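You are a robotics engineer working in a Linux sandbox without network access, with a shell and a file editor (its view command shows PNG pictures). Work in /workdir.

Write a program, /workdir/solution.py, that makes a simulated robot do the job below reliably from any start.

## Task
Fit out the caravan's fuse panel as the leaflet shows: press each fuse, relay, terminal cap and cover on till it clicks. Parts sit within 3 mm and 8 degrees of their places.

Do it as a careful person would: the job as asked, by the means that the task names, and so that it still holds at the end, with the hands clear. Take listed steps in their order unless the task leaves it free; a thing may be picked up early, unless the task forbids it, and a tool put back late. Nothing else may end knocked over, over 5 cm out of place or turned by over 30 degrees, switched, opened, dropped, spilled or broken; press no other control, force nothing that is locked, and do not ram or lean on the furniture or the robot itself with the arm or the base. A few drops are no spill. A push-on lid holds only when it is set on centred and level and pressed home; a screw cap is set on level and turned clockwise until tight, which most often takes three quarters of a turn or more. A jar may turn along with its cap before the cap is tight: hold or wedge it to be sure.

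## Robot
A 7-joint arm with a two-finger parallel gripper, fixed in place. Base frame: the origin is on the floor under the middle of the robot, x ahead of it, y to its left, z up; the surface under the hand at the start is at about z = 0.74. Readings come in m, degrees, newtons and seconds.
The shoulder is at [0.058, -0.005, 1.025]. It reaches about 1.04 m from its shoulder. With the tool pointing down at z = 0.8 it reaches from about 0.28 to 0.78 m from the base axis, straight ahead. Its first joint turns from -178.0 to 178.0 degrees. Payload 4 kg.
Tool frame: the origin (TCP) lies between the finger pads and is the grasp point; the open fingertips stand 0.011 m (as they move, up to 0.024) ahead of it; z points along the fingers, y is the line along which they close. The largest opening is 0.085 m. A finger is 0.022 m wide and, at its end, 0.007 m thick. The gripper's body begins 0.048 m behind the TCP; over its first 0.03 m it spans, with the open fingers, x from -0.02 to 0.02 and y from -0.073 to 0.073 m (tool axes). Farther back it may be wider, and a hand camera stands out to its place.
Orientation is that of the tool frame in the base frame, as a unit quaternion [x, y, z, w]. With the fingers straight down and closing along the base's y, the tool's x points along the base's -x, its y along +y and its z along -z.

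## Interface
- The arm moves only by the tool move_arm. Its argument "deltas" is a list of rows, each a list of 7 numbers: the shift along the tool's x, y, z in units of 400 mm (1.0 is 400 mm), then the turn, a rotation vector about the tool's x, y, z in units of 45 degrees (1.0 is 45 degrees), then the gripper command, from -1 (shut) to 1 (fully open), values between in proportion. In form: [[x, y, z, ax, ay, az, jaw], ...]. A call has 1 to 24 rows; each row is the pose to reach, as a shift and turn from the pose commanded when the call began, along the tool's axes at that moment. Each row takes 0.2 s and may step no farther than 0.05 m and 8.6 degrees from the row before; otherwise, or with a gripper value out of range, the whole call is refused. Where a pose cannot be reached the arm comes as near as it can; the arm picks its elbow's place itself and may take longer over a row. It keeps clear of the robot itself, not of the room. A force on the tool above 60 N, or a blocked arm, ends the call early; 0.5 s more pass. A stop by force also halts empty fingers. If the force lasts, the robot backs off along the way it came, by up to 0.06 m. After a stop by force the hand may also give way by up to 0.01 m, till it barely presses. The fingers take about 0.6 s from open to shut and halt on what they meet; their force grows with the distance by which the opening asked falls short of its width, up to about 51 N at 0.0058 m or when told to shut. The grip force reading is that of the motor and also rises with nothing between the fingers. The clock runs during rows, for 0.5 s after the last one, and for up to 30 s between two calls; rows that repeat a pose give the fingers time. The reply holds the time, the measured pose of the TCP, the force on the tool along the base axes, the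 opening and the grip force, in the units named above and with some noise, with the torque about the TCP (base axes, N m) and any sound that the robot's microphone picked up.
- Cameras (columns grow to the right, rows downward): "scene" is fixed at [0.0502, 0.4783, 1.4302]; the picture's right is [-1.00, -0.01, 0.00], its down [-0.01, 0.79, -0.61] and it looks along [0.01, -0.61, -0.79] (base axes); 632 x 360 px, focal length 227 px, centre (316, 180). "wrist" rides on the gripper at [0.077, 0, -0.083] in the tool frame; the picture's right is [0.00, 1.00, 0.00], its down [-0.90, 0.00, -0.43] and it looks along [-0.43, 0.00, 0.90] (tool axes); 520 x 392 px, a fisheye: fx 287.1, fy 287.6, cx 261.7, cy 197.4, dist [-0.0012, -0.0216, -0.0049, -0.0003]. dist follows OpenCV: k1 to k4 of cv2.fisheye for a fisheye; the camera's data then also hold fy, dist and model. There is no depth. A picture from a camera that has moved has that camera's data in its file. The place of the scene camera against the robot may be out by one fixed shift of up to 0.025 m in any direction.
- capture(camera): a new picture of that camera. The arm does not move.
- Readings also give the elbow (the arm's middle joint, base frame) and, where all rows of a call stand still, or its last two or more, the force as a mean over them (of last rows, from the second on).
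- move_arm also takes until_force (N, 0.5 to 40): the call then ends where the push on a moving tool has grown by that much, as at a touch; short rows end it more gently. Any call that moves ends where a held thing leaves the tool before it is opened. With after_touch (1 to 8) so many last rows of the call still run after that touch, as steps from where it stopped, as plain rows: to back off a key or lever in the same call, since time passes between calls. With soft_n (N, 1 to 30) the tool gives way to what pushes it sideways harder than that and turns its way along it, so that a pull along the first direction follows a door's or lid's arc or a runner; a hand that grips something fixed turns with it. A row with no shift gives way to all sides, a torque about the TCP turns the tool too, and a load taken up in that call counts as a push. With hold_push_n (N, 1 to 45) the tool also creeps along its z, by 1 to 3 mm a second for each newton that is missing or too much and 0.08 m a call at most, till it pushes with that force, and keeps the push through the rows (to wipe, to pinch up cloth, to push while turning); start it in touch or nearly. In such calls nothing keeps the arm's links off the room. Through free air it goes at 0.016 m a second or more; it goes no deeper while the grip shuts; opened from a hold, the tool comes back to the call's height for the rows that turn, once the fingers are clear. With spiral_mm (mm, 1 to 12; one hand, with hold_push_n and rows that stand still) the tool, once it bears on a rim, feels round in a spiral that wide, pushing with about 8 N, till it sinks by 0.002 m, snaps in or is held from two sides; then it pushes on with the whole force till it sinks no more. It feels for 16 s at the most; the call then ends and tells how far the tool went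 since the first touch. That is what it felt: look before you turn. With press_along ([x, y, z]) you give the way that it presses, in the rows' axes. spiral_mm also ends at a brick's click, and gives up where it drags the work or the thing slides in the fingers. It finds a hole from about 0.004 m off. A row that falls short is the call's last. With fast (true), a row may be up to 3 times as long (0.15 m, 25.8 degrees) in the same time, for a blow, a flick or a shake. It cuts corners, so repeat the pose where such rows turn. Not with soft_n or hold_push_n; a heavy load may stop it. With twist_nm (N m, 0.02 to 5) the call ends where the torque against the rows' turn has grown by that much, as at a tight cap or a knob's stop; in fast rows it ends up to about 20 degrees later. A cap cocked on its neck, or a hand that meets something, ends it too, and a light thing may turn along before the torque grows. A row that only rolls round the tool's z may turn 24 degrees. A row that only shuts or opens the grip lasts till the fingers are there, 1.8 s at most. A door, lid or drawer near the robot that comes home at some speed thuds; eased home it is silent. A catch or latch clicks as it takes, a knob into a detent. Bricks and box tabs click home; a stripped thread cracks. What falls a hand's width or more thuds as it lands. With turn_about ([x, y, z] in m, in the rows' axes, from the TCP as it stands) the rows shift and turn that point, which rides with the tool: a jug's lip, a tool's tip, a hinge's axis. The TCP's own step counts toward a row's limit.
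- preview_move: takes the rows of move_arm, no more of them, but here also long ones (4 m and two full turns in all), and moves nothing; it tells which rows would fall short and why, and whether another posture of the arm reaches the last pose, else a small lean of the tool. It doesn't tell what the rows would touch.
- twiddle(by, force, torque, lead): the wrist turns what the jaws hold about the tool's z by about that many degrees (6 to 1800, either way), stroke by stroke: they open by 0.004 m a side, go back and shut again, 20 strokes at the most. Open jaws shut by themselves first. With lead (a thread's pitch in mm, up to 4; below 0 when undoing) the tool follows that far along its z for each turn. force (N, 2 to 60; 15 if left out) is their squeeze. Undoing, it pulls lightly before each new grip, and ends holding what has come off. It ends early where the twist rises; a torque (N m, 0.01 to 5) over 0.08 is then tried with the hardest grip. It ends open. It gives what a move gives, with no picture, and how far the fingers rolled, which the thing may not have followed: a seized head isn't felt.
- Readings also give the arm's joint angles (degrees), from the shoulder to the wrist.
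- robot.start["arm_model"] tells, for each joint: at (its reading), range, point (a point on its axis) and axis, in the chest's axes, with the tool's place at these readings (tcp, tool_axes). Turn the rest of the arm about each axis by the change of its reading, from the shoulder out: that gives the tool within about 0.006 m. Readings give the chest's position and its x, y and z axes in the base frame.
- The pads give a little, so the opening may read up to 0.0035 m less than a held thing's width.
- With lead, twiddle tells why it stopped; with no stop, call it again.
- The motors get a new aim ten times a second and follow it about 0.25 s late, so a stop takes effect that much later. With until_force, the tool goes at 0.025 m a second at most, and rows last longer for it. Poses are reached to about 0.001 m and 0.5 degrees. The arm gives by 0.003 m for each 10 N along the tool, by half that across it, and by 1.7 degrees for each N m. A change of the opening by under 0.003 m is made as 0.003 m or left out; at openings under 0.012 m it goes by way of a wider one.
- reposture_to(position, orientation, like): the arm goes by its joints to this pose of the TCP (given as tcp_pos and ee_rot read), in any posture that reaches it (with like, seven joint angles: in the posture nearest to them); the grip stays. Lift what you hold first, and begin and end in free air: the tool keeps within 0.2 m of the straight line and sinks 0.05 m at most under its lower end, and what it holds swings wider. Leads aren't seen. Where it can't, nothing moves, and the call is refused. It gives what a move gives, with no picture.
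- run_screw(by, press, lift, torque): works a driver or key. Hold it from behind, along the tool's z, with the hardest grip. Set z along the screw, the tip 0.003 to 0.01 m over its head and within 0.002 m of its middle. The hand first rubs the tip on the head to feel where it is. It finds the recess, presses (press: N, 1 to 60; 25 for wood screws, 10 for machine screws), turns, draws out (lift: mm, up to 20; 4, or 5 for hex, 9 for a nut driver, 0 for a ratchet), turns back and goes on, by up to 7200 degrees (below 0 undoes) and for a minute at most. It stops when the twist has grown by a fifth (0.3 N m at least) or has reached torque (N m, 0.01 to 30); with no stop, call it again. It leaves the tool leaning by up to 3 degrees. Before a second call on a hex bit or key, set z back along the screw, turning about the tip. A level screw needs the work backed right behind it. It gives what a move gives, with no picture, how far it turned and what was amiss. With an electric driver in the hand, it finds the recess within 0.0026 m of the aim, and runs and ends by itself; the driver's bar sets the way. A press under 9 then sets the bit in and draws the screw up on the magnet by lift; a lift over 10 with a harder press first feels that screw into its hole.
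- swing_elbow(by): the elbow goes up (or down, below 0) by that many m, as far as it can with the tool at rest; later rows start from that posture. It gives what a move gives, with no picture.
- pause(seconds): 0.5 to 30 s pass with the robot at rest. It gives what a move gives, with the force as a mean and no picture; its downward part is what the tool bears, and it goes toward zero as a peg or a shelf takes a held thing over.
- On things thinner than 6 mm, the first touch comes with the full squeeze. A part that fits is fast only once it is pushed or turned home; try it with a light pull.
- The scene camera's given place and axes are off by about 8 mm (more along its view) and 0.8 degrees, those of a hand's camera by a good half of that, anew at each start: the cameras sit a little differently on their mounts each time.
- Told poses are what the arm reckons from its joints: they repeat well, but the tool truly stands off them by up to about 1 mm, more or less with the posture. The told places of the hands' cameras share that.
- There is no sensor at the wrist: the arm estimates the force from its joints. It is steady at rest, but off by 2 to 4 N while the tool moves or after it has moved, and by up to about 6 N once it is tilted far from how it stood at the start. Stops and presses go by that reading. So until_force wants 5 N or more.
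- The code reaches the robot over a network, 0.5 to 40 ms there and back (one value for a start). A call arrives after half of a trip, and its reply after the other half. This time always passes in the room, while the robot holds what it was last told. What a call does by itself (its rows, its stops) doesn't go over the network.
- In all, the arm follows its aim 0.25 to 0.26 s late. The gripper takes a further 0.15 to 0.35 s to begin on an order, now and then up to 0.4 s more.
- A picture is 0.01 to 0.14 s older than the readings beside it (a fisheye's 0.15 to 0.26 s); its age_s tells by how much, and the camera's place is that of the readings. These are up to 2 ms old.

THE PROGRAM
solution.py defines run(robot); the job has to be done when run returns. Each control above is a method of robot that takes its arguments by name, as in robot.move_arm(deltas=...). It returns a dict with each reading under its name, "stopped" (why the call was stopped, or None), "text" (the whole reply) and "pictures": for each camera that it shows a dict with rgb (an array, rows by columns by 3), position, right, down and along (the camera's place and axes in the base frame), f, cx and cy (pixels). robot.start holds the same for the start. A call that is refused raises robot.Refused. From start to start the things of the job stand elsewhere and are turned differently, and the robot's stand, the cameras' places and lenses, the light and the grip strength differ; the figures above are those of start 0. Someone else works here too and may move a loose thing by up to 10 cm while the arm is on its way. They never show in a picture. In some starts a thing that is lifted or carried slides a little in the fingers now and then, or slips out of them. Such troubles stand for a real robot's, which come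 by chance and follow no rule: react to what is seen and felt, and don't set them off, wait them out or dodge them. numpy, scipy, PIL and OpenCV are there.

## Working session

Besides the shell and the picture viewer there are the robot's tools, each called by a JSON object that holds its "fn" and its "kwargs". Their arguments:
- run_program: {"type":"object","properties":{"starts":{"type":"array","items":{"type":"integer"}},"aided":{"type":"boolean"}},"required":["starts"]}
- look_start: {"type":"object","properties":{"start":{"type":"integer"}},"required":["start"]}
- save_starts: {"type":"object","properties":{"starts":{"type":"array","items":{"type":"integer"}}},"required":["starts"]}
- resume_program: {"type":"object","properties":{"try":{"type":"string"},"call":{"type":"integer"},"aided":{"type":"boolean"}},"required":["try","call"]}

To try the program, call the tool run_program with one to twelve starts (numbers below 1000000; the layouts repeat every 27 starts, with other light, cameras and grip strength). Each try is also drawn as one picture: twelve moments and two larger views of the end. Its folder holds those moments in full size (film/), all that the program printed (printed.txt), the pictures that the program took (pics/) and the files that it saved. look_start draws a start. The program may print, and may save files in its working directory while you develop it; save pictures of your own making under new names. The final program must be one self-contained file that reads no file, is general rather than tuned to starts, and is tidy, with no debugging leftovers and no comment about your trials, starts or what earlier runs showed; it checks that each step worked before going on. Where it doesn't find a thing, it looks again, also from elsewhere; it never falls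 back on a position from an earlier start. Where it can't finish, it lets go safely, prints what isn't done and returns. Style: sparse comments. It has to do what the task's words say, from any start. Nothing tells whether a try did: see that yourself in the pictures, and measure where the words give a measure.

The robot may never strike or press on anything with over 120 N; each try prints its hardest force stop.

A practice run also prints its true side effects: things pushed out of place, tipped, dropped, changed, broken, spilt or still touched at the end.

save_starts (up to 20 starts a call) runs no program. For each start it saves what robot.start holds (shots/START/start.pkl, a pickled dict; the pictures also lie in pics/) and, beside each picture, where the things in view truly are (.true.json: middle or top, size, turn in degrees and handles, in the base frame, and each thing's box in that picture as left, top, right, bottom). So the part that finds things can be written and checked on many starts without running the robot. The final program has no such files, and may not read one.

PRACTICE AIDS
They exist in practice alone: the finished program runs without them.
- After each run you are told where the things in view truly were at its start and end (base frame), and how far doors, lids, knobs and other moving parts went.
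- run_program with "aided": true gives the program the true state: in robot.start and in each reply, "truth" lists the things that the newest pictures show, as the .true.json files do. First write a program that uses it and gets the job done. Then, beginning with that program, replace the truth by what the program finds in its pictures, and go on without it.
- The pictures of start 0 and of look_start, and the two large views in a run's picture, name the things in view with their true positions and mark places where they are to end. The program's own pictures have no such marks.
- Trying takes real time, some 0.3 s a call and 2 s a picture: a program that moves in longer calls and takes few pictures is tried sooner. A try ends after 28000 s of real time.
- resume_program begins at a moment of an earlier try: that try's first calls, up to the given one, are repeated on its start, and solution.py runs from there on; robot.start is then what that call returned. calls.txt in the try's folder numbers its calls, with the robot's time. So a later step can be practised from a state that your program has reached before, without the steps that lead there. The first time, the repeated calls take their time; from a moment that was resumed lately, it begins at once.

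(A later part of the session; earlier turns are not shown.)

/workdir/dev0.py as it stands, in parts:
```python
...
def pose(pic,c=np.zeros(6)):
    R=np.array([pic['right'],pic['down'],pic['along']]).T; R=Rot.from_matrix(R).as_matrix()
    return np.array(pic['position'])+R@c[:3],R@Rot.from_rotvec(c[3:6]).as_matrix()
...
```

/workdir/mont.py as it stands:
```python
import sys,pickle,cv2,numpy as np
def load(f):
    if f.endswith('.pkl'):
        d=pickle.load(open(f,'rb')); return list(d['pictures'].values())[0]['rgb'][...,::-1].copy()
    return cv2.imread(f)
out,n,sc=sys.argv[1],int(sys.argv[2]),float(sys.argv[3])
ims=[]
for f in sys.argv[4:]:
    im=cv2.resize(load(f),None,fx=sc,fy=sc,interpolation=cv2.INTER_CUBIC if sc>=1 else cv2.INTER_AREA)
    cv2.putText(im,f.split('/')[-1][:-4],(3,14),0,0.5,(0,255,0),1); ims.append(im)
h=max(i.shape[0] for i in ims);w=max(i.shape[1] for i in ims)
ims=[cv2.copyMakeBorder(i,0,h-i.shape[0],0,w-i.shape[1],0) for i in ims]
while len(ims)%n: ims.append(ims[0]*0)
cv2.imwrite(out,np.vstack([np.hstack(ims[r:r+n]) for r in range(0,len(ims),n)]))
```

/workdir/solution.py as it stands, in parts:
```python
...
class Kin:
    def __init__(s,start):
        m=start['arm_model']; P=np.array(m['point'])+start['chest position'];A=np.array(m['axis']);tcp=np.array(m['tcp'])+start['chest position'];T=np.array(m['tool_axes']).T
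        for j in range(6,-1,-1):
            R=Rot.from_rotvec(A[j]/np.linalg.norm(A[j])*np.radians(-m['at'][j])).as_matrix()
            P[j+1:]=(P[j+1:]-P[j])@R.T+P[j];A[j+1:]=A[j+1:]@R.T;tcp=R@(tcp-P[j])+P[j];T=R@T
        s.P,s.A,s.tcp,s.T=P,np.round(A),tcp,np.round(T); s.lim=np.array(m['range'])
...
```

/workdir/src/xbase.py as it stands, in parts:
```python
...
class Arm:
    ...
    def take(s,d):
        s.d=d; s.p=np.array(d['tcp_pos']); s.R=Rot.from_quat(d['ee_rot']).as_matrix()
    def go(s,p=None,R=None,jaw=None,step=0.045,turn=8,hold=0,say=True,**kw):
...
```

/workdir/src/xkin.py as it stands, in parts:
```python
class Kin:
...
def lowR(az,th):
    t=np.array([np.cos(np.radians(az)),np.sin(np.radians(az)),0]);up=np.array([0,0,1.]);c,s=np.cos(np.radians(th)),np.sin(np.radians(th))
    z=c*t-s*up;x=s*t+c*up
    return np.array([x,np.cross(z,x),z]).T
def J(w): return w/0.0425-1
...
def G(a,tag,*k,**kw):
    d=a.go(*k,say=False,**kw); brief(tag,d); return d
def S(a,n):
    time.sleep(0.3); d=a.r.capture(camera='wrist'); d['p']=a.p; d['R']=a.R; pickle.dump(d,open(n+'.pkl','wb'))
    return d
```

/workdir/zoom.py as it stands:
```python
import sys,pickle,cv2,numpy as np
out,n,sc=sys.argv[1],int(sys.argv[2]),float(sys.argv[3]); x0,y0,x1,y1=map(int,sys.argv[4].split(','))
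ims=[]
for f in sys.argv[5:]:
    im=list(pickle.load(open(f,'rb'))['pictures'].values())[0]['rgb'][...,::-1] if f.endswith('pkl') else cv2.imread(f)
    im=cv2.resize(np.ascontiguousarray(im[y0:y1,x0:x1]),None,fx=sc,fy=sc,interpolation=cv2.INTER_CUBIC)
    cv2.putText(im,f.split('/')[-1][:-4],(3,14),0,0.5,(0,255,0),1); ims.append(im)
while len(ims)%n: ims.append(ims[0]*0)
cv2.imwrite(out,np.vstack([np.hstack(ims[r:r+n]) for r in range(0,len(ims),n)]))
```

{"fn": "resume_program", "kwargs": {"try": "runs/007_start0", "call": 26}}

```text
start 0: the program ran to its end; ended at 84 s after 46 calls; force stops 0; side effects: fus charge is still touched; picture: runs/009_start0/film.png
truly, at the start (base frame, m): red fuse middle [0.688, -0.188, 0.743], turned -164.0 degrees; orange fuse middle [0.693, 0.157, 0.743], turned -31.0 degrees; blue fuse middle [0.599, 0.294, 0.743], turned -170.0 degrees; red fuse middle [0.653, 0.106, 0.743], turned -177.0 degrees; yellow fuse middle [0.745, -0.314, 0.743], turned -52.0 degrees; blue fuse middle [0.557, -0.43, 0.743], turned 55.0 degrees; green fuse middle [0.495, 0.427, 0.743], turned 151.0 degrees; orange fuse middle [0.661, -0.479, 0.743], turned -16.0 degrees; yellow fuse middle [0.427, 0.044, 0.743], turned -107.0 degrees; red fuse middle [0.466, -0.292, 0.743], turned 98.0 degrees; black relay middle [0.581, -0.173, 0.748], turned 75.0 degrees; purple relay middle [0.667, -0.235, 0.748], turned 174.0 degrees; black relay middle [0.632, -0.152, 0.748], turned -103.0 degrees; red terminal cap middle [0.676, -0.128, 0.751], turned 165.0 degrees; black terminal cap middle [0.718, -0.451, 0.751], turned 107.0 degrees; fuse cover middle [0.666, -0.016, 0.752], turned 78.0 degrees
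truly, at the end (base frame, m): orange fuse middle [0.693, 0.157, 0.743], turned -31.0 degrees; blue fuse middle [0.599, 0.294, 0.743], turned -170.0 degrees; red fuse middle [0.653, 0.106, 0.743], turned -177.0 degrees; green fuse middle [0.495, 0.427, 0.743], turned 151.0 degrees; yellow fuse middle [0.52, 0.031, 0.792], turned -90.0 degrees; black relay middle [0.581, -0.173, 0.748], turned 75.0 degrees; fuse cover middle [0.666, -0.016, 0.752], turned 78.0 degrees; fuse cover middle [0.7, 0.387, 0.752], turned 16.0 degrees; fuse holder middle [0.525, 0.285, 0.746], turned -90.0 degrees; fuse holder middle [0.525, -0.285, 0.746], turned -90.0 degrees; relay holder middle [0.61, -0.28, 0.747], turned -90.0 degrees; fuse panel leaflet middle [0.85, 0.01, 0.873], turned -95.0 degrees
md [0. 1. 0.] got [-0.2  1.2  0.5] [0. 0. 0.] [-1.5, -0.5, 0.3]
 cmd [0.  0.8 0. ] got [-0.1  1.1  0.5] [0. 0. 0.] [-1.4, -0.5, 0.3]
 cmd [0.  0.6 0. ] got [-0.1  1.2  0.5] [0. 0. 0.] [-1.4, -0.4, 0.3]
 cmd [0.  0.4 0. ] got [-0.1 -0.1  0.6] [0. 0. 0.] [-1.3, -0.2, -0.4]
 cmd [0.  0.2 0. ] got [-0.1  0.   0.5] [0. 0. 0.] [-1.3, -0.2, -0.3]
 cmd [0. 0. 0.] got [-0.1  0.   0.5] [0. 0. 0.] [-1.3, -0.3, -0.4]
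 cmd [0.  0.5 0. ] got [-0.1  0.1  0.5] [0. 0. 0.] [-1.3, -0.3, -0.4]
 cmd [0. 1. 0.] got [-0.2  1.3  0.5] [0.1 0.1 0. ] [-0.9, -0.5, 0.4]
 cmd [0.  1.5 0. ] got [-0.1  1.1  0.6] [0. 0. 0.] [-0.8, -0.5, 0.4]
 cmd [0. 2. 0.] got [-0.1  2.2  0.3] [0. 0. 0.] [-0.5, 0.0, 0.0]
 cmd [0.  1.5 0. ] got [0.  2.  0.4] [0. 0. 0.] [-0.5, 0.0, 0.1]
 cmd [0. 1. 0.] got [0.2 0.9 0.7] [0. 0. 0.] [-0.8, 0.1, 0.4]
 cmd [0.  0.5 0. ] got [0.1 1.1 0.6] [0. 0. 0.] [-0.8, 0.0, 0.5]
 cmd [0. 0. 0.] got [ 0.2 -0.3  0.6] [0. 0. 0.] [-0.2, 0.5, 0.5]
 cmd [0. 2. 0.] got [0.1 2.5 0.3] [0.1 0.1 0. ] [-0.1, 0.6, 1.1]
 cmd [0. 0. 0.] got [0.  0.  0.6] [0. 0. 0.] [-0.6, 1.5, 0.7]
 cmd [0. 2. 0.] got [-0.2  2.5  0.3] [0.1 0.1 0. ] [-0.9, 0.5, 0.8]
 cmd [0. 0. 0.] got [0.  0.  0.7] [0. 0. 0.] [-0.5, 0.2, 0.8]
up cmd [ 0.  0. 10.] got [-0.2 -0.5 10.4] [-0.1 -0.1 -0. ] [-1.0, 1.2, -0.4]
down cmd [0. 0. 0.] got [-0.4  0.4  0.2] [0.1 0.1 0. ] [-0.9, 0.2, 1.3]
up cmd [ 0.  0. 10.] got [-0.6  0.2 10. ] [-0.1 -0.1 -0. ] [-1.2, -0.7, 0.2]
down cmd [0. 0. 0.] got [-0.2  0.  -0.5] [0.1 0.1 0. ] [-0.9, 1.1, 1.1]
up cmd [ 0.  0. 10.] got [ 0.   0.1 10.5] [-0.1 -0.1 -0. ] [-0.7, 1.0, -0.5]
down cmd [0. 0. 0.] got [-0.5 -0.1 -0.2] [0.1 0.1 0. ] [-0.6, 1.6, 1.4]
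up cmd [ 0.  0. 10.] got [ 0.3  0.2 10.6] [-0.1 -0.1 -0. ] [-1.0, 0.6, -0.4]
down cmd [0. 0. 0.] got [-0.2  0.4  0.4] [0.1 0.1 0. ] [-0.4, 0.3, 0.6]
up cmd [ 0.  0. 10.] got [-0.2 -0.3 10.1] [-0.1 -0.1 -0. ] [-1.2, 1.3, -0.1]
down cmd [0. 0. 0.] got [-0.1 -0.5 -0.1] [0.1 0.1 0. ] [0.0, 0.7, 1.1]
up cmd [ 0.  0. 10.] got [-0.6 -0.2 10.5] [-0.1 -0.1 -0. ] [-0.2, 1.0, 1.7]
down cmd [0. 0. 0.] got [-0.3 -0.2 -0.1] [0.1 0.1 0. ] [1.0, -0.2, 1.5]
up cmd [0. 0. 2.] got [-0.3 -0.3  2.4] [0. 0. 0.] [0.3, 0.6, 1.3]
down cmd [0. 0. 0.] got [-0.4 -0.3  0.1] [0. 0. 0.] [-0.6, 0.2, 1.3]
up cmd [0. 0. 2.] got [-0.2 -0.3  2.5] [0. 0. 0.] [-0.5, 0.3, 0.6]
down cmd [0. 0. 0.] got [-0.5 -0.3  0.1] [0.1 0.1 0. ] [-0.8, 0.8, 1.0]
up cmd [0. 0. 2.] got [-0.4 -0.4  2.6] [0. 0. 0.] [-0.7, -0.2, -0.3]
down cmd [0. 0. 0.] got [-0.4 -0.3  0. ] [0. 0. 0.] [-0.6, 0.4, 0.7]
```

```bash
cd /workdir; cat src/xbase.py src/xkin.py > solution.py; cat >> solution.py <<'E'
def run(robot):
    a=Arm(robot); a.jaw=-1
    p0=a.p.copy()
    def show(t): print(t,'cmd',np.round((a.cp-p0)*1e3,1),'got',np.round((a.p-p0)*1e3,1),np.round(Rot.from_matrix(a.R@a.cR.T).as_rotvec(degrees=True),1),a.d['wrist_force'],a.d['time_s'],a.d['stopped'],a.d['text'].split('chest axes')[1][52:])
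    a.go(p0+[0,0.003,0],say=False); show('')
    a.go(p0+[0,0.003,-0.004],say=False,step=0.001); show('press')
    for y in np.arange(2.5,-2.6,-0.5):
        a.go(p0+[0,y/1e3,-0.004],say=False); show('slide')
    a.go(p0+[0,-0.0005,-0.004],say=False); show('back')
    a.go(p0+[0,-0.0005,0.002],say=False); show('up'); S(a,'s0')
    a.go(p0+[0,0.002,-0.002],say=False); show('')
    d=robot.move_arm(deltas=[[0,0,0,0,0,0,-1]]*4,hold_push_n=15,spiral_mm=3,press_along=[float(x) for x in a.R.T@[0,0,-1]]); a.take(d); show('spiral'); print(d.keys())
    S(a,'s1')
E
```

```text
(no output)
```

{"fn": "resume_program", "kwargs": {"try": "runs/007_start0", "call": 26}}

```text
start 0: the program ran to its end; ended at 64 s after 19 calls; force stops 0; side effects: fus charge is still touched; picture: runs/010_start0/film.png
truly, at the start (base frame, m): red fuse middle [0.688, -0.188, 0.743], turned -164.0 degrees; orange fuse middle [0.693, 0.157, 0.743], turned -31.0 degrees; blue fuse middle [0.599, 0.294, 0.743], turned -170.0 degrees; red fuse middle [0.653, 0.106, 0.743], turned -177.0 degrees; yellow fuse middle [0.745, -0.314, 0.743], turned -52.0 degrees; blue fuse middle [0.557, -0.43, 0.743], turned 55.0 degrees; green fuse middle [0.495, 0.427, 0.743], turned 151.0 degrees; orange fuse middle [0.661, -0.479, 0.743], turned -16.0 degrees; yellow fuse middle [0.427, 0.044, 0.743], turned -107.0 degrees; red fuse middle [0.466, -0.292, 0.743], turned 98.0 degrees; black relay middle [0.581, -0.173, 0.748], turned 75.0 degrees; purple relay middle [0.667, -0.235, 0.748], turned 174.0 degrees; black relay middle [0.632, -0.152, 0.748], turned -103.0 degrees; red terminal cap middle [0.676, -0.128, 0.751], turned 165.0 degrees; black terminal cap middle [0.718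, -0.451, 0.751], turned 107.0 degrees; fuse cover middle [0.666, -0.016, 0.752], turned 78.0 degrees
truly, at the end (base frame, m): orange fuse middle [0.693, 0.157, 0.743], turned -31.0 degrees; blue fuse middle [0.599, 0.294, 0.743], turned -170.0 degrees; red fuse middle [0.653, 0.106, 0.743], turned -177.0 degrees; green fuse middle [0.495, 0.427, 0.743], turned 151.0 degrees; yellow fuse middle [0.52, 0.03, 0.782], turned -90.0 degrees; black relay middle [0.581, -0.173, 0.748], turned 75.0 degrees; fuse cover middle [0.666, -0.016, 0.752], turned 78.0 degrees; fuse cover middle [0.7, 0.387, 0.752], turned 16.0 degrees; fuse holder middle [0.525, 0.285, 0.746], turned -90.0 degrees; fuse holder middle [0.525, -0.285, 0.746], turned -90.0 degrees; relay holder middle [0.61, -0.28, 0.747], turned -90.0 degrees; fuse panel leaflet middle [0.85, 0.01, 0.873], turned -95.0 degrees
 cmd [0. 3. 0.] got [0.  2.4 0.1] [0. 0. 0.] [-1.0, -0.9, 0.5] 41.0 None ]
press cmd [ 0.  3. -4.] got [ 0.3  2.4 -2.7] [0. 0. 0.] [-1.2, -0.4, 3.3] 42.5 None 0, 1.0]]
slide cmd [ 0.   2.5 -4. ] got [ 0.3  2.4 -2.7] [0.1 0.1 0. ] [-1.2, -0.3, 3.5] 43.2 None 0, 1.0]]
slide cmd [ 0.  2. -4.] got [ 0.3  2.1 -2.7] [ 0.2 -0.1 -0. ] [-1.2, 0.8, 3.2] 43.9 None ]
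slide cmd [ 0.   1.5 -4. ] got [ 0.3  2.1 -2.7] [0.2 0.1 0. ] [-1.2, 0.9, 3.6] 44.6 None 0, 1.0]]
slide cmd [ 0.  1. -4.] got [ 0.3  1.9 -2.8] [0.2 0.1 0. ] [-1.2, 1.1, 3.6] 45.4 None 0, 1.0]]
slide cmd [ 0.   0.5 -4. ] got [ 0.3 -0.2 -3.3] [ 0.1 -0.1 -0. ] [-1.3, 0.8, 2.7] 46.1 None ]
slide cmd [ 0.  0. -4.] got [ 0.3 -0.2 -3.3] [ 0.2 -0.  -0. ] [-1.4, 0.6, 2.8] 46.8 None ]
slide cmd [ 0.  -0.5 -4. ] got [ 0.3 -0.3 -3.4] [ 0.2 -0.1 -0. ] [-1.4, 2.0, 3.4] 47.5 None ]
slide cmd [ 0. -1. -4.] got [ 0.3 -0.3 -3.4] [ 0.2 -0.1 -0. ] [-1.4, 2.0, 3.5] 48.2 None ]
slide cmd [ 0.  -1.5 -4. ] got [-0.1 -0.4 -3.5] [ 0.3 -0.2  0. ] [0.2, 3.4, 2.8] 48.9 None 1, 1.0]]
slide cmd [ 0. -2. -4.] got [-0.1 -0.4 -3.5] [ 0.3 -0.2  0. ] [0.2, 3.5, 2.7] 49.6 None 1, 1.0]]
slide cmd [ 0.  -2.5 -4. ] got [ 0.  -0.4 -3.6] [ 0.4 -0.1  0.1] [-1.0, 4.7, 3.4] 50.4 None 1, 1.0]]
back cmd [ 0.  -0.5 -4. ] got [ 0.  -0.3 -3.5] [ 0.1 -0.1  0.1] [-1.3, 2.2, 3.5] 51.1 None ]
up cmd [ 0.  -0.5  2. ] got [-0.4 -1.6  2.2] [-0.2 -0.2  0. ] [-1.4, 0.7, 0.0] 51.8 None ]
 cmd [ 0.  2. -2.] got [ 0.   0.6 -2. ] [-0.2 -0.2  0. ] [-0.8, -1.9, 1.5] 52.8 None ]
spiral cmd [ 0.  2. -2.] got [ 0.1 -1.7 -7.4] [ 3.9 -0.1  0.1] [0.5, -0.1, 0.0] 63.4 stopped in row 4: it sank and bears again, or is held from two sides; the commanded pose is now the measured one ]
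stopped in row 4: it sank and bears again, or is held from two sides; the commanded pose is now the measured one
dict_keys(['stopped', 'text', 'time_s', 'tcp_pos', 'ee_rot', 'wrist_force', 'mean force', 'ft_torque', 'grip_width', 'grip_force', 'joint angles', 'elbow', "joints allow a turn about the tool's z of", 'the tool went since the first touch', 'chest position', 'chest axes', 'stopped in row 4', 'pictures'])
```

```bash
cd /workdir; cat src/xbase.py src/xkin.py > solution.py; cat >> solution.py <<'E'
def run(robot):
    a=Arm(robot); a.jaw=-1
    G(a,'open',jaw=J(0.03),hold=4); S(a,'o0')
    G(a,'up',a.cp+[0,0,0.02]); S(a,'o1')
    G(a,'over',[0.52,0.03,0.83],lowR(-90,90),jaw=-1,hold=3); S(a,'o2')
    G(a,'near',[0.52,0.03,0.818])
    for z in np.arange(0.816,0.800,-0.0012):
        d=G(a,'%.4f'%z,[0.52,0.03,z])
        if d['wrist_force'][2]>40: break
    G(a,'up',[0.52,0.03,0.85],jaw=0);G(a,'up',[0.52,0.06,0.83],jaw=0); S(a,'o3')
E
```

```text
(no output)
```

{"fn": "resume_program", "kwargs": {"try": "runs/010_start0", "call": 45}}

```text
start 0: the program ran to its end; ended at 82 s after 24 calls; force stops 0; side effects: none; picture: runs/011_start0/film.png
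truly, at the start (base frame, m): red fuse middle [0.688, -0.188, 0.743], turned -164.0 degrees; orange fuse middle [0.693, 0.157, 0.743], turned -31.0 degrees; blue fuse middle [0.599, 0.294, 0.743], turned -170.0 degrees; red fuse middle [0.653, 0.106, 0.743], turned -177.0 degrees; yellow fuse middle [0.745, -0.314, 0.743], turned -52.0 degrees; blue fuse middle [0.557, -0.43, 0.743], turned 55.0 degrees; green fuse middle [0.495, 0.427, 0.743], turned 151.0 degrees; orange fuse middle [0.661, -0.479, 0.743], turned -16.0 degrees; yellow fuse middle [0.427, 0.044, 0.743], turned -107.0 degrees; red fuse middle [0.466, -0.292, 0.743], turned 98.0 degrees; black relay middle [0.581, -0.173, 0.748], turned 75.0 degrees; purple relay middle [0.667, -0.235, 0.748], turned 174.0 degrees; black relay middle [0.632, -0.152, 0.748], turned -103.0 degrees; red terminal cap middle [0.676, -0.128, 0.751], turned 165.0 degrees; black terminal cap middle [0.718, -0.451, 0.751], turned 107.0 degrees; fuse cover middle [0.666, -0.016, 0.752], turned 78.0 degrees
truly, at the end (base frame, m): orange fuse middle [0.693, 0.157, 0.743], turned -31.0 degrees; blue fuse middle [0.599, 0.294, 0.743], turned -170.0 degrees; red fuse middle [0.653, 0.106, 0.743], turned -177.0 degrees; green fuse middle [0.495, 0.427, 0.743], turned 151.0 degrees; yellow fuse middle [0.52, 0.03, 0.778], turned -90.0 degrees; black relay middle [0.581, -0.173, 0.748], turned 75.0 degrees; purple relay middle [0.667, -0.235, 0.748], turned 174.0 degrees; black relay middle [0.632, -0.152, 0.748], turned -103.0 degrees; red terminal cap middle [0.676, -0.128, 0.751], turned 165.0 degrees; fuse cover middle [0.666, -0.016, 0.752], turned 78.0 degrees; fuse cover middle [0.7, 0.387, 0.752], turned 16.0 degrees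; fuse holder middle [0.525, 0.285, 0.746], turned -90.0 degrees; fuse panel leaflet middle [0.85, 0.01, 0.873], turned -95.0 degrees; fuse holder middle [0.525, -0.285, 0.746], turned -90.0 degrees; relay holder middle [0.61, -0.28, 0.747], turned -90.0 degrees
open [0.5203, 0.0106, 0.802] F [0.1, 0.6, -0.1] T [0.01, 0.29, -0.24] w 0.0301 0.0 t 65.7  {'mean force': [0.09, 0.48, -0.04]}
up [0.5202, 0.0105, 0.822] F [-1.0, 1.6, 0.3] T [-0.26, 0.09, -0.37] w 0.0301 0.0 t 66.7  {}
over [0.5205, 0.0296, 0.8303] F [-0.2, 1.0, -0.5] T [-0.16, 0.13, -0.03] w 0.0 40.4 t 68.9  {'mean force': [-0.32, 0.65, -0.05]}
near [0.5196, 0.0292, 0.8175] F [-1.5, 0.9, 2.1] T [-0.19, 0.02, 0.19] w 0.0 40.9 t 70.0  {}
0.8160 [0.5198, 0.0294, 0.8158] F [-0.2, 0.8, 1.8] T [-0.14, 0.28, 0.21] w 0.0 40.8 t 70.7  {}
0.8148 [0.5201, 0.0293, 0.8153] F [0.4, 0.7, 2.4] T [-0.12, 0.29, 0.22] w 0.0 41.2 t 71.4  {}
0.8136 [0.52, 0.0295, 0.8151] F [-0.7, 0.8, 5.7] T [-0.12, 0.33, 0.22] w 0.0 40.7 t 72.1  {}
0.8124 [0.52, 0.0295, 0.8151] F [-1.5, 0.6, 8.1] T [-0.13, 0.35, 0.22] w 0.0 40.8 t 72.8  {}
0.8112 [0.5203, 0.0296, 0.815] F [-1.7, 0.5, 9.9] T [-0.13, 0.34, 0.21] w 0.0 41.1 t 73.5  {}
0.8100 [0.5206, 0.0296, 0.8147] F [-1.4, 0.3, 11.6] T [-0.16, 0.41, 0.21] w 0.0 41.1 t 74.2  {}
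0.8088 [0.521, 0.0296, 0.8146] F [-1.4, 0.1, 13.0] T [-0.12, 0.38, 0.23] w 0.0 40.8 t 75.0  {}
0.8076 [0.5216, 0.0298, 0.8144] F [-1.4, 0.1, 14.8] T [-0.13, 0.39, 0.24] w 0.0 40.7 t 75.7  {}
0.8064 [0.5212, 0.0297, 0.8121] F [-2.7, -0.3, 12.8] T [-0.03, 0.24, 0.25] w 0.0 40.0 t 76.4  {'heard': 'snap'}
0.8052 [0.5209, 0.0297, 0.8118] F [-3.3, -0.3, 14.3] T [-0.05, 0.25, 0.25] w 0.0 40.2 t 77.1  {}
0.8040 [0.5206, 0.0298, 0.8115] F [-3.6, -0.1, 16.3] T [-0.06, 0.27, 0.25] w 0.0 40.9 t 77.8  {}
0.8028 [0.5207, 0.0298, 0.8114] F [-5.4, -0.2, 19.1] T [-0.06, 0.31, 0.25] w 0.0 40.3 t 78.5  {}
0.8016 [0.5205, 0.0298, 0.8113] F [-4.5, -0.2, 20.6] T [-0.09, 0.3, 0.25] w 0.0 40.5 t 79.2  {}
0.8004 [0.5206, 0.0299, 0.8112] F [-6.6, -0.2, 23.5] T [-0.08, 0.34, 0.26] w 0.0 41.1 t 79.9  {}
up [0.5199, 0.0298, 0.8499] F [0.0, 0.9, 0.8] T [-0.26, 0.18, -0.18] w 0.0429 0.1 t 81.3  {}
up [0.5198, 0.0602, 0.8299] F [-0.6, 0.3, 0.4] T [-0.07, -0.05, -0.05] w 0.0429 0.1 t 82.1  {}
```

```bash
cd /workdir; cat src/xbase.py src/xkin.py > solution.py; cat >> solution.py <<'E'
def run(robot):
    a=Arm(robot); K=Kin(robot.start)
    def press(x,y,z0,z1,R=None,st=0.0015):
        for z in np.arange(z0,z1,-st):
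            d=G(a,'  %.4f'%z,[x,y,z],R)
            if d['wrist_force'][2]>35 or 'heard' in d: break
    Q=lambda *k,**kw:a.go(*k,say=False,**kw)
    Q([0.676,-0.128,0.9],lowR(-100,90),jaw=J(0.032))
    Q([0.676,-0.128,0.80]); Q([0.676,-0.128,0.773],hold=1)
    G(a,'capgrip',jaw=J(0.014),hold=4); Q([0.676,-0.128,0.84]); S(a,'cap0')
    Q([0.58,-0.108,0.835],lowR(-90,90)); Q([0.58,-0.108,0.826]); S(a,'cap1')
    press(0.58,-0.108,0.823,0.785)
    S(a,'cap2'); Q(a.p); Q(jaw=J(0.035),hold=3); Q(a.cp+[0,0,0.03]); S(a,'cap3')
    t=lowR(174,0)[:,2]; c=np.array([0.667,-0.235,0])-t*0.005
    Q(c+[0,0,0.86],lowR(-6,90),jaw=J(0.036)); Q(c+[0,0,0.80]); Q(c+[0,0,0.768],hold=1)
    G(a,'relgrip',jaw=J(0.018),hold=4); Q(c+[0,0,0.85]); S(a,'rel0')
    Q([0.38,-0.1,0.85],lowR(90,90)); Q([0.38,-0.1,0.78]); Q([0.38,-0.1,0.768],hold=1); Q(jaw=J(0.036),hold=3); Q([0.38,-0.1,0.82])
    Q(R=lowR(0,90)); Q(R=lowR(-90,90))
    base=np.array([0.38,-0.1125,0.748])
    R=lowR(-90,25); p=base+[0,0.012,-0.006]-R@[-0.011,0,0.0243]
    Q(p+[0,0,0.04],R); S(a,'rel1'); G(a,'low',p,hold=1); G(a,'grip',jaw=-1,hold=5); Q(p+[0,0,0.1]); S(a,'rel2')
    rel=R.T@(base-p); R2=lowR(-90,115); seat=np.array([0.55,-0.052,0.779])-R2@rel; print(seat)
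    Q(seat+[0,0,0.05],R2); Q(seat+[0,0,0.014],hold=1); S(a,'rel3')
    press(*seat[:2],seat[2]+0.012,seat[2]-0.02)
    S(a,'rel4'); Q(a.p); Q(jaw=J(0.035),hold=3); Q(a.cp+[0,0,0.05]); S(a,'rel5')
    Q([0.666,-0.016,0.86],lowR(-102,90),jaw=J(0.046)); Q([0.666,-0.016,0.81]); S(a,'cov0'); Q([0.666,-0.016,0.775],hold=1)
    G(a,'covgrip',jaw=J(0.028),hold=4); Q([0.666,-0.016,0.85]); S(a,'cov1')
    Q([0.58,0.056,0.85],lowR(-90,90)); Q([0.58,0.056,0.818]); S(a,'cov2')
    press(0.58,0.056,0.815,0.78)
    S(a,'cov3'); Q(a.p); Q(jaw=J(0.046),hold=3); Q(a.cp+[0,0,0.05]); S(a,'cov4')
    Q([0.55,0.0,0.88],lowR(0,80),jaw=1); S(a,'end')
E
```

```text
(no output)
```

{"fn": "run_program", "kwargs": {"starts": [0]}}

```text
start 0: the program ran to its end; ended at 121 s after 130 calls; force stops 0; side effects: none; picture: runs/012_start0/film.png
truly, at the start (base frame, m): red fuse middle [0.688, -0.188, 0.743], turned -164.0 degrees; orange fuse middle [0.693, 0.157, 0.743], turned -31.0 degrees; blue fuse middle [0.599, 0.294, 0.743], turned -170.0 degrees; red fuse middle [0.653, 0.106, 0.743], turned -177.0 degrees; yellow fuse middle [0.745, -0.314, 0.743], turned -52.0 degrees; blue fuse middle [0.557, -0.43, 0.743], turned 55.0 degrees; green fuse middle [0.495, 0.427, 0.743], turned 151.0 degrees; orange fuse middle [0.661, -0.479, 0.743], turned -16.0 degrees; yellow fuse middle [0.427, 0.044, 0.743], turned -107.0 degrees; red fuse middle [0.466, -0.292, 0.743], turned 98.0 degrees; black relay middle [0.581, -0.173, 0.748], turned 75.0 degrees; purple relay middle [0.667, -0.235, 0.748], turned 174.0 degrees; black relay middle [0.632, -0.152, 0.748], turned -103.0 degrees; red terminal cap middle [0.676, -0.128, 0.751], turned 165.0 degrees; black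 terminal cap middle [0.718, -0.451, 0.751], turned 107.0 degrees; fuse cover middle [0.666, -0.016, 0.752], turned 78.0 degrees
truly, at the end (base frame, m): orange fuse middle [0.693, 0.157, 0.743], turned -31.0 degrees; blue fuse middle [0.599, 0.294, 0.743], turned -170.0 degrees; red fuse middle [0.653, 0.106, 0.743], turned -177.0 degrees; green fuse middle [0.495, 0.427, 0.743], turned 151.0 degrees; orange fuse middle [0.661, -0.479, 0.743], turned -16.0 degrees; yellow fuse middle [0.427, 0.044, 0.743], turned -107.0 degrees; black relay middle [0.581, -0.173, 0.748], turned 75.0 degrees; purple relay middle [0.667, -0.235, 0.748], turned 174.0 degrees; black relay middle [0.632, -0.152, 0.748], turned -103.0 degrees; fuse cover middle [0.7, 0.387, 0.752], turned 16.0 degrees; fuse holder middle [0.525, 0.285, 0.746], turned -90.0 degrees
.29, 0.38] w 0.0 41.0 t 77.3  {}
covgrip [0.3374, 0.2634, 0.8289] F [0.9, 1.4, 1.4] T [-0.29, 0.29, -0.11] w 0.028 0.0 t 90.5  {'mean force': [0.9, 1.38, 1.39]}
  0.8150 [0.365, 0.1544, 0.8686] F [0.3, -1.0, 1.2] T [0.14, 0.03, 0.09] w 0.028 0.0 t 94.7  {}
  0.8135 [0.365, 0.1544, 0.8677] F [1.0, -0.6, 1.5] T [0.07, 0.18, 0.05] w 0.028 0.2 t 95.4  {}
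  0.8120 [0.3648, 0.1545, 0.8667] F [0.6, -0.5, 1.6] T [0.04, 0.16, 0.07] w 0.028 0.0 t 96.1  {}
  0.8105 [0.3646, 0.1548, 0.8646] F [0.3, 0.0, 1.8] T [-0.06, 0.09, 0.06] w 0.028 0.0 t 96.8  {}
  0.8090 [0.3644, 0.1549, 0.8634] F [0.0, -0.1, 2.2] T [-0.06, 0.09, 0.08] w 0.028 0.0 t 97.6  {}
  0.8075 [0.3647, 0.1548, 0.8619] F [0.0, 0.6, 3.1] T [-0.14, 0.11, 0.14] w 0.028 0.0 t 98.3  {}
  0.8060 [0.365, 0.155, 0.8602] F [0.5, 0.8, 2.7] T [-0.16, 0.19, 0.17] w 0.028 0.1 t 99.0  {}
  0.8045 [0.365, 0.1548, 0.8588] F [0.9, 0.7, 2.5] T [-0.16, 0.24, 0.15] w 0.028 0.1 t 99.7  {}
  0.8030 [0.3648, 0.1549, 0.8575] F [1.3, 0.1, 2.3] T [-0.11, 0.3, 0.18] w 0.028 0.1 t 100.4  {}
  0.8015 [0.3651, 0.1548, 0.8554] F [0.3, 1.0, 2.3] T [-0.26, 0.18, 0.13] w 0.028 0.0 t 101.1  {}
  0.8000 [0.3648, 0.1547, 0.8544] F [0.6, 1.0, 2.0] T [-0.25, 0.25, 0.16] w 0.028 0.1 t 101.8  {}
  0.7985 [0.3651, 0.1546, 0.8525] F [0.4, 1.3, 1.3] T [-0.29, 0.26, 0.13] w 0.028 0.0 t 102.6  {}
  0.7970 [0.3649, 0.1549, 0.8513] F [0.4, 1.2, 1.7] T [-0.28, 0.28, 0.1] w 0.028 0.0 t 103.3  {}
  0.7955 [0.3649, 0.1546, 0.8495] F [0.6, 1.1, 1.2] T [-0.27, 0.22, 0.05] w 0.028 0.0 t 104.0  {}
  0.7940 [0.3647, 0.155, 0.8485] F [0.8, 0.6, 1.8] T [-0.18, 0.26, 0.05] w 0.028 0.2 t 104.7  {}
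  0.7925 [0.3649, 0.1549, 0.8468] F [0.6, 0.7, 1.8] T [-0.19, 0.26, 0.06] w 0.028 0.0 t 105.4  {}
  0.7910 [0.3651, 0.1548, 0.8454] F [0.5, 0.4, 1.4] T [-0.11, 0.25, 0.11] w 0.028 0.0 t 106.1  {}
  0.7895 [0.3641, 0.1547, 0.8441] F [0.8, 0.2, 1.5] T [-0.01, 0.27, 0.07] w 0.028 0.0 t 106.8  {}
  0.7880 [0.3643, 0.1547, 0.8418] F [-0.1, 1.0, 1.6] T [-0.17, 0.14, 0.1] w 0.028 0.0 t 107.5  {}
  0.7865 [0.365, 0.1548, 0.8404] F [0.2, 1.2, 1.7] T [-0.21, 0.23, 0.09] w 0.028 0.1 t 108.2  {}
  0.7850 [0.3647, 0.1546, 0.8393] F [-0.3, 0.4, 1.5] T [-0.14, 0.25, 0.09] w 0.028 0.1 t 109.0  {}
  0.7835 [0.3649, 0.1547, 0.838] F [-0.6, 0.5, 1.9] T [-0.16, 0.21, 0.11] w 0.028 0.0 t 109.7  {}
  0.7820 [0.3649, 0.1546, 0.8357] F [-0.1, 1.6, 2.0] T [-0.27, 0.26, 0.14] w 0.028 0.0 t 110.4  {}
  0.7805 [0.3646, 0.1545, 0.8347] F [-0.5, 1.0, 2.3] T [-0.18, 0.19, 0.16] w 0.028 0.0 t 111.1  {}
```

```bash
cd /workdir; R=runs/012_start0; cut -c1-130 $R/printed.txt | head -12; cat $R/calls.txt | head -8; python3 -c "
import pickle,numpy as np
for n in ('cap0','cap1','rel0'):
    d=pickle.load(open('$R/'+n+'.pkl','rb')); print(n,d['p'],np.round(d['R'],2).tolist())"
```

```text
capgrip [0.6058, -0.0345, 0.8222] F [0.0, 0.9, 1.3] T [-0.14, 0.07, 0.05] w 0.0136 0.1 t 6.3  {'mean force': [-0.04, 0.83, 1.28]}
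  0.8230 [0.547, 0.0448, 0.8724] F [-0.1, 0.2, 0.6] T [-0.02, 0.11, 0.18] w 0.0136 0.1 t 10.4  {}
  0.8215 [0.5469, 0.0447, 0.8717] F [-0.7, 0.6, 0.6] T [-0.04, 0.0, 0.19] w 0.0136 0.1 t 11.1  {}
  0.8200 [0.5468, 0.0448, 0.8695] F [-0.2, 0.9, 1.1] T [-0.07, 0.12, 0.2] w 0.0136 0.1 t 11.8  {}
  0.8185 [0.5469, 0.0447, 0.8683] F [0.6, 0.7, 0.6] T [-0.09, 0.17, 0.23] w 0.0136 0.1 t 12.5  {}
  0.8170 [0.5471, 0.0442, 0.8668] F [0.9, 0.1, 0.3] T [-0.01, 0.29, 0.23] w 0.0136 0.1 t 13.2  {}
  0.8155 [0.5468, 0.0442, 0.8651] F [0.9, 0.7, 0.0] T [-0.13, 0.33, 0.23] w 0.0136 0.1 t 13.9  {}
  0.8140 [0.547, 0.0445, 0.8637] F [0.2, 0.6, -0.2] T [-0.11, 0.25, 0.22] w 0.0136 0.1 t 14.7  {}
  0.8125 [0.5469, 0.0445, 0.8624] F [-0.2, 0.4, -0.2] T [-0.09, 0.16, 0.19] w 0.0136 0.0 t 15.4  {}
  0.8110 [0.5472, 0.0447, 0.8607] F [-0.3, 0.3, 0.6] T [-0.08, 0.17, 0.25] w 0.0136 0.0 t 16.1  {}
  0.8095 [0.5473, 0.0447, 0.8593] F [-0.4, 0.8, 0.7] T [-0.17, 0.13, 0.23] w 0.0136 0.1 t 16.8  {}
  0.8080 [0.5474, 0.0447, 0.8569] F [-0.9, 1.1, 1.1] T [-0.18, 0.05, 0.23] w 0.0136 0.1 t 17.5  {}
1 2.4 s move_arm
2 3.5 s move_arm
3 4.4 s move_arm
4 6.3 s move_arm
5 7.2 s move_arm
6 7.5 s capture
7 8.7 s move_arm
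8 9.4 s move_arm
cap0 [ 0.6053 -0.034   0.8899] [[-0.78, -0.62, 0.0], [-0.62, 0.78, 0.0], [-0.0, 0.0, -1.0]]
cap1 [0.5469 0.0447 0.8755] [[-0.66, -0.75, -0.0], [-0.75, 0.66, -0.0], [0.0, 0.0, -1.0]]
rel0 [0.6174 0.163  0.9046] [[-0.6, -0.8, 0.0], [-0.8, 0.6, 0.0], [-0.0, 0.0, -1.0]]
```

```bash
cd /workdir
cat > build.py <<'E'
import sys,glob,re
args=sys.argv[1:]; final='--final' in args; extra=[a for a in args if a.endswith('.py')]
out='lib.py' if '--lib' in args else 'solution.py'
fs=sorted(glob.glob('src/[0-9][0-9]_*.py'))+extra
t='\n\n'.join(open(f).read().strip('\n')+'\n' for f in fs)
if final: t=''.join(l for l in t.splitlines(True) if not l.rstrip().endswith('# DBG'))
open(out,'w').write(t); compile(t,out,'exec')
if out!='lib.py' and not final: open('lib.py','w').write('\n\n'.join(open(f).read().strip('\n')+'\n' for f in fs if f not in extra))
E
cat > src/00_geometry.py <<'E'
"""Fit out the caravan's fuse panel in the leaflet's order: fuses, relays, terminal caps, covers."""
import itertools
import pickle  # DBG
import time

import cv2
import numpy as np
from scipy.spatial.transform import Rotation

MM = 1e-3
UP = np.array([0.0, 0.0, 1.0])
DOWNWARD = np.diag([1.0, -1.0, -1.0])


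class Trouble(Exception):
    """A step did not work out."""


def unit(v):
    v = np.asarray(v, float)
    return v / np.maximum(np.linalg.norm(v, axis=-1, keepdims=True), 1e-12)


def wrap(degrees, period=360):
    return (degrees + period / 2) % period - period / 2


def heading(v):
    return np.degrees(np.arctan2(v[..., 1], v[..., 0]))


def bearing(degrees):
    return np.array([np.cos(np.radians(degrees)), np.sin(np.radians(degrees)), 0.0])


def angle_between(a, b):
    return np.degrees(np.arccos(np.clip(np.sum(unit(a) * unit(b), axis=-1), -1, 1)))


def turn(x=0.0, y=0.0, z=0.0):
    return cv2.Rodrigues(np.radians([float(x), float(y), float(z)]))[0]


def turn_vector(R):
    return Rotation.from_matrix(R).as_rotvec(degrees=True)


def frame(p=(0, 0, 0), R=np.eye(3)):
    T = np.eye(4)
    T[:3, :3], T[:3, 3] = R, p
    return T


def inverse(T):
    return frame(-T[:3, :3].T @ T[:3, 3], T[:3, :3].T)


def apply(T, points):
    return np.asarray(points) @ T[:3, :3].T + T[:3, 3]


def shifted(T, by):
    return frame(T[:3, 3] + by, T[:3, :3])


def raised_to(T, z):
    return frame([T[0, 3], T[1, 3], z], T[:3, :3])


def nudged(T, step):
    """T moved by six numbers along its own axes: millimetres, then degrees."""
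    return T @ frame(np.asarray(step[:3]) * MM, turn(*step[3:]))


def hand_axes(twist, lean=0.0, toward=0.0):
    """Tool axes: fingers down with the camera at bearing `twist`, then swung by `lean` toward a bearing."""
    return turn(*(lean * bearing(toward - 90))) @ turn(z=twist) @ DOWNWARD


def swing_and_twist(R):
    swing = unit(np.cross(-UP, R[:, 2])) * angle_between(-UP, R[:, 2])
    return swing, heading(turn(*-swing) @ R[:, 0])


def box(x, y, z):
    """A box from three ranges in millimetres, as its low and high corner."""
    return np.array([x, y, z], float).T * MM


def span(middle, size):
    return middle - size / 2, middle + size / 2


def corners(b):
    return np.array(list(itertools.product(*b.T)))


def box_distance(b, points):
    d = np.abs(points - b.mean(0)) - (b[1] - b[0]) / 2
    return np.linalg.norm(np.maximum(d, 0), axis=-1) + np.minimum(d.max(-1), 0)


def box_blocks(b, points, eye, margin=0.15 * MM):
    """Which of the points are hidden from the eye by the box."""
    d = eye - points
    d = np.where(np.abs(d) < 1e-9, 1e-9, d)
    low, high = (b[0] + margin - points) / d, (b[1] - margin - points) / d
    enter, leave = np.minimum(low, high).max(-1), np.maximum(low, high).min(-1)
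    return (enter < leave) & (leave > 0) & (enter < 1)


def box_skin(b, pitch):
    axes = [np.linspace(low, high, int(np.ceil((high - low) / pitch)) + 1) for low, high in b.T]
    points = np.stack(np.meshgrid(*axes), -1).reshape(-1, 3)
    return points[box_distance(b, points) > -1e-9]
E
cat > src/10_arm.py <<'E'
FULL_OPENING = 0.085
PAD_HALF_WIDTH = 0.011


def fingertip(opening):
    """How far the fingertips stand ahead of the TCP."""
    return np.interp(opening, np.array([0, 10, 19, 30, 43, 60, 85]) * MM,
                     np.array([24.1, 24.4, 24.3, 23.7, 22.2, 18.8, 11.0]) * MM)


def finger_boxes(opening):
    gap, tip = opening / MM / 2, fingertip(opening) / MM
    right = [box((-11, 11), (gap, gap + 7), (tip - 38, tip)),
             box((-8, 8), (gap + 7, gap + 12.5), (tip - 38, tip - 7)),
             box((-14, 14), (gap, gap + 29), (tip - 48, tip - 35)),
             box((-20, 20), (0, (gap + 29 + 70) / 2), (-48, tip - 45))]
    return right + [np.sort(b * [1, -1, 1], axis=0) for b in right]


HAND_BOXES = [box((-21, 21), (-73, 73), (-90, -46)),
              box((-38, 38), (-42, 42), (-145, -78)),
              box((-57, -30), (-24, 24), (-130, -88)),
              box((40, 104), (-21, 21), (-128, -78)),
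              box((30, 86), (-49, 49), (-190, -118)),
              box((-46, 46), (-46, 46), (-355, -145))]


class Arm:
    """The arm with its gripper; keeps track of the commanded pose, from which rows are counted."""

    def __init__(self, robot):
        self.robot = robot
        model = robot.start['arm_model']
        points, axes = np.array(model['point']) + robot.start['chest position'], np.array(model['axis'])
        self.shoulder = np.array([*points[0, :2], points[1, 2]])
        self.upper_arm = abs((points[3] - points[1]) @ axes[2])
        self.forearm = abs((points[5] - points[3]) @ axes[4])
        self.hand = abs((np.array(model['tcp']) + robot.start['chest position'] - points[5]) @ axes[6])
        self.limits = np.array(model['range'])
        self.clicks = 0
        self.read(robot.start)
        self.aim = self.pose
        self.asked_opening = min(self.opening, FULL_OPENING)

    def read(self, reply):
        self.reply = reply
        self.pose = frame(reply['tcp_pos'], Rotation.from_quat(reply['ee_rot']).as_matrix())
        self.force = np.array(reply.get('mean force', reply['wrist_force']))
        self.opening, self.joints = reply['grip_width'], np.array(reply['joint angles'])
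        self.clicks += any(word in str(reply.get('heard', '')) for word in ('snap', 'click'))
        print(f"    t{reply['time_s']} {reply['tcp_pos']} F{reply['wrist_force']} w{self.opening} g{reply['grip_force']} q{np.round(self.joints).astype(int).tolist()} {reply.get('heard', '')} {(reply['stopped'] or '')[:70]}")  # DBG

    def posture(self, T):
        """Joint angles with the elbow straight up (None if out of reach), and the elbow's place."""
        line = T[:3, 3] - self.hand * T[:3, 2] - self.shoulder
        a, b, d = self.upper_arm, self.forearm, np.linalg.norm(line)
        if not abs(a - b) < d < a + b:
            return None, None
        swivel = heading(line)
        bend = np.degrees(np.arccos((d * d - a * a - b * b) / (2 * a * b)))
        pitch = angle_between(line, UP) - np.degrees(np.arccos((a * a + d * d - b * b) / (2 * a * d)))
        M = (turn(z=swivel) @ turn(y=pitch + bend)).T @ T[:3, :3] * [-1, -1, 1]
        wrist = np.degrees([-np.arctan2(M[1, 2], M[0, 2]), np.arccos(np.clip(M[2, 2], -1, 1)),
                            -np.arctan2(M[2, 1], -M[2, 0])])
        elbow = self.shoulder + a * turn(z=swivel) @ turn(y=pitch) @ UP
        return np.array([swivel, pitch, 0, bend, *wrist]), elbow

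    def ease(self, T):
        """Degrees left before a joint's end or a singular posture; below zero the pose is not used."""
        q, _ = self.posture(T)
        if q is None:
            return -90.0
        return min(q[3] - 16, self.limits[3, 1] - 4 - q[3], 100 - abs(q[4]), q[5] - 10,
                   self.limits[5, 1] - 6 - q[5], self.limits[6, 1] - 4 - abs(q[6]))

    def between(self, A, B, step, roll=None):
        """Poses from A to B; the hand rolls the way that keeps the last joint off its ends."""
        (swing_a, twist_a), (swing_b, twist_b) = swing_and_twist(A[:3, :3]), swing_and_twist(B[:3, :3])
        spin = wrap(twist_b - twist_a)
        (from_q, _), (to_q, _) = self.posture(A), self.posture(B)
        if from_q is not None and to_q is not None and np.abs(turn_vector(A[:3, :3].T @ B[:3, :3])).max() > 8:
            wanted = to_q[6] - (from_q[6] if roll is None else roll) + to_q[0] - from_q[0]
            spin = wanted + wrap(spin - wanted)
        swung = np.linalg.norm(swing_b - swing_a)
        pace = 20 if swung < 0.05 and np.linalg.norm(B[:3, 3] - A[:3, 3]) < 1e-6 and np.linalg.norm(swing_a) < 0.05 else 8
        n = int(np.ceil(max(np.linalg.norm(B[:3, 3] - A[:3, 3]) / step, np.hypot(swung, spin) / pace, 1)))
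        return [frame(A[:3, 3] + k * (B[:3, 3] - A[:3, 3]),
                      turn(*(swing_a + k * (swing_b - swing_a))) @ hand_axes(twist_a + k * spin))
                for k in np.arange(1, n + 1) / n]

    def send(self, poses, **options):
        """Runs the poses as rows. Returns False if a call ended early."""
        jaw = float(np.clip(2 * self.asked_opening / FULL_OPENING - 1, -1, 1))
        for first in range(0, len(poses), 24):
            chunk = poses[first:first + 24]
            steps = [inverse(self.aim) @ T for T in chunk]
            rows = [[*map(float, S[:3, 3] / 0.4), *map(float, turn_vector(S[:3, :3]) / 45), jaw] for S in steps]
            try:
                self.read(self.robot.move_arm(deltas=rows, **options))
            except self.robot.Refused as refusal:
                raise Trouble(f'a move was refused ({refusal})')
            self.aim = chunk[-1]
            if self.reply['stopped'] or 'short' in self.reply['text']:
                print('    ended early:', self.reply['text'].split('chest axes')[1][50:300])  # DBG
                self.aim = self.pose
                return False
        return True

    def path(self, targets, step):
        poses, roll = [self.aim], self.joints[6]
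        for T in targets:
            poses += self.between(poses[-1], T, step, roll)
            roll = None
        return poses[1:]

    def lag(self):
        return self.pose[:3, 3] - self.aim[:3, 3]

    def move(self, *targets, step=0.045, opening=None, **options):
        """A move that may meet something."""
        if opening is not None:
            self.asked_opening = opening
        return self.send(self.path(targets, step), **options)

    def go(self, *targets, step=0.045, opening=None):
        """A move through free air. Returns whether the tool got there."""
        start = self.aim
        self.move(*targets, step=step, opening=opening)
        error = inverse(targets[-1]) @ self.pose
        shift, twist = error[:3, 3] / MM, turn_vector(error[:3, :3])
        if np.linalg.norm(shift) > 3 or np.linalg.norm(twist) > 2:
            print('    missed by', np.round(shift, 1), np.round(twist, 1))  # DBG
            if np.linalg.norm(self.force) < 7:
                self.aim = self.pose
            return False
        if np.linalg.norm(targets[-1][:3, 3] - start[:3, 3]) > 0.01:
            self.aim = nudged(self.aim, 0.25 * np.r_[shift, twist])
        return True

    def grip(self, opening):
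        self.asked_opening = opening
        self.send([self.aim])
        return self.opening

    def reposture(self, T):
        q, _ = self.posture(T)
        try:
            self.read(self.robot.reposture_to(
                position=[float(v) for v in T[:3, 3]],
                orientation=[float(v) for v in Rotation.from_matrix(T[:3, :3]).as_quat()],
                like=None if q is None else [float(v) for v in np.clip(q, *self.limits.T)]))
        except self.robot.Refused as refusal:
            raise Trouble(f'a change of posture was refused ({refusal})')
        arrived = np.linalg.norm(self.pose[:3, 3] - T[:3, 3]) < 0.003
        self.aim = T if arrived else self.pose
        return arrived

    def askew(self):
        """How far the elbow has drifted from straight up, in degrees of the first joints."""
        q, _ = self.posture(self.aim)
        return 0.0 if q is None else np.abs(wrap(self.joints - q))[[0, 2]].max()
E
cat > x1.py <<'E'
def S(a,n):
    time.sleep(0.3); d=a.robot.capture(camera='wrist'); d['T']=a.pose; d['opening']=a.opening; pickle.dump(d,open(n+'.pkl','wb'))
def run(robot):
    a=Arm(robot)
    def P(x,y,z,tw=-90,lean=0): return frame([x,y,z],hand_axes(tw,lean,tw))
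    def press(T,z0,z1,st=0.0015):
        c=a.clicks
        for z in np.arange(z0,z1,-st):
            a.move(raised_to(T,z))
            if a.force[2]>35 or a.clicks>c: break
    def rel(w):
        a.move(raised_to(a.aim,a.pose[2,3])); a.grip(w); a.go(shifted(a.aim,UP*0.05))
    a.go(P(0.676,-0.128,0.9),opening=0.032); a.go(P(0.676,-0.128,0.773)); print('cap')
    a.grip(0.014); a.go(P(0.676,-0.128,0.84)); S(a,'cap0')
    a.go(P(0.58,-0.108,0.84),P(0.58,-0.108,0.826)); S(a,'cap1')
    press(a.aim,0.823,0.775); S(a,'cap2'); rel(0.035); S(a,'cap3')
    c=np.array([0.667,-0.235,0])-bearing(174)*0.005; print('relay')
    a.go(P(*c[:2],0.86,-6),P(*c[:2],0.80,-6),opening=0.036); a.go(P(*c[:2],0.768,-6))
    a.grip(0.018); a.go(P(*c[:2],0.85,-6)); S(a,'rel0')
    a.go(P(0.40,-0.1,0.85,90),P(0.40,-0.1,0.78,90)); a.go(P(0.40,-0.1,0.768,90)); a.grip(0.036); a.go(P(0.40,-0.1,0.82,90),P(0.40,-0.1,0.82,-90))
    base=np.array([0.40,-0.1125,0.748])
    R=hand_axes(-90,65,-90); T=frame(base+[0,0.012,-0.006]-R@[-0.011,0,0.0243],R)
    a.go(shifted(T,UP*.04)); S(a,'rel1'); a.go(T); a.grip(0); a.go(shifted(T,UP*.1)); S(a,'rel2')
    r=R.T@(base-T[:3,3]); R2=hand_axes(-90,-25,-90); T=frame(np.array([0.55,-0.052,0.779])-R2@r,R2); print('seat',T[:3,3])
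    a.go(shifted(T,UP*.05)); a.go(shifted(T,UP*.014)); S(a,'rel3')
    press(T,T[2,3]+0.012,T[2,3]-0.02); S(a,'rel4'); rel(0.035); S(a,'rel5'); print('cover')
    a.go(P(0.666,-0.016,0.86,-102),P(0.666,-0.016,0.81,-102),opening=0.046); S(a,'cov0'); a.go(P(0.666,-0.016,0.775,-102))
    a.grip(0.028); a.go(P(0.666,-0.016,0.85,-102)); S(a,'cov1')
    a.go(P(0.58,0.056,0.85),P(0.58,0.056,0.818)); S(a,'cov2')
    press(a.aim,0.815,0.78); S(a,'cov3'); rel(0.046); S(a,'cov4')
    a.go(P(0.55,0.0,0.88,0,10),opening=0.085); S(a,'end')
    a.go(P(0.55,0.0,1.0,0,0)); print('short'); a.go(P(0.85,0.0,1.15,0,0)); print(a.reply['text'])
E
python3 build.py x1.py
```

```text
(no output)
```

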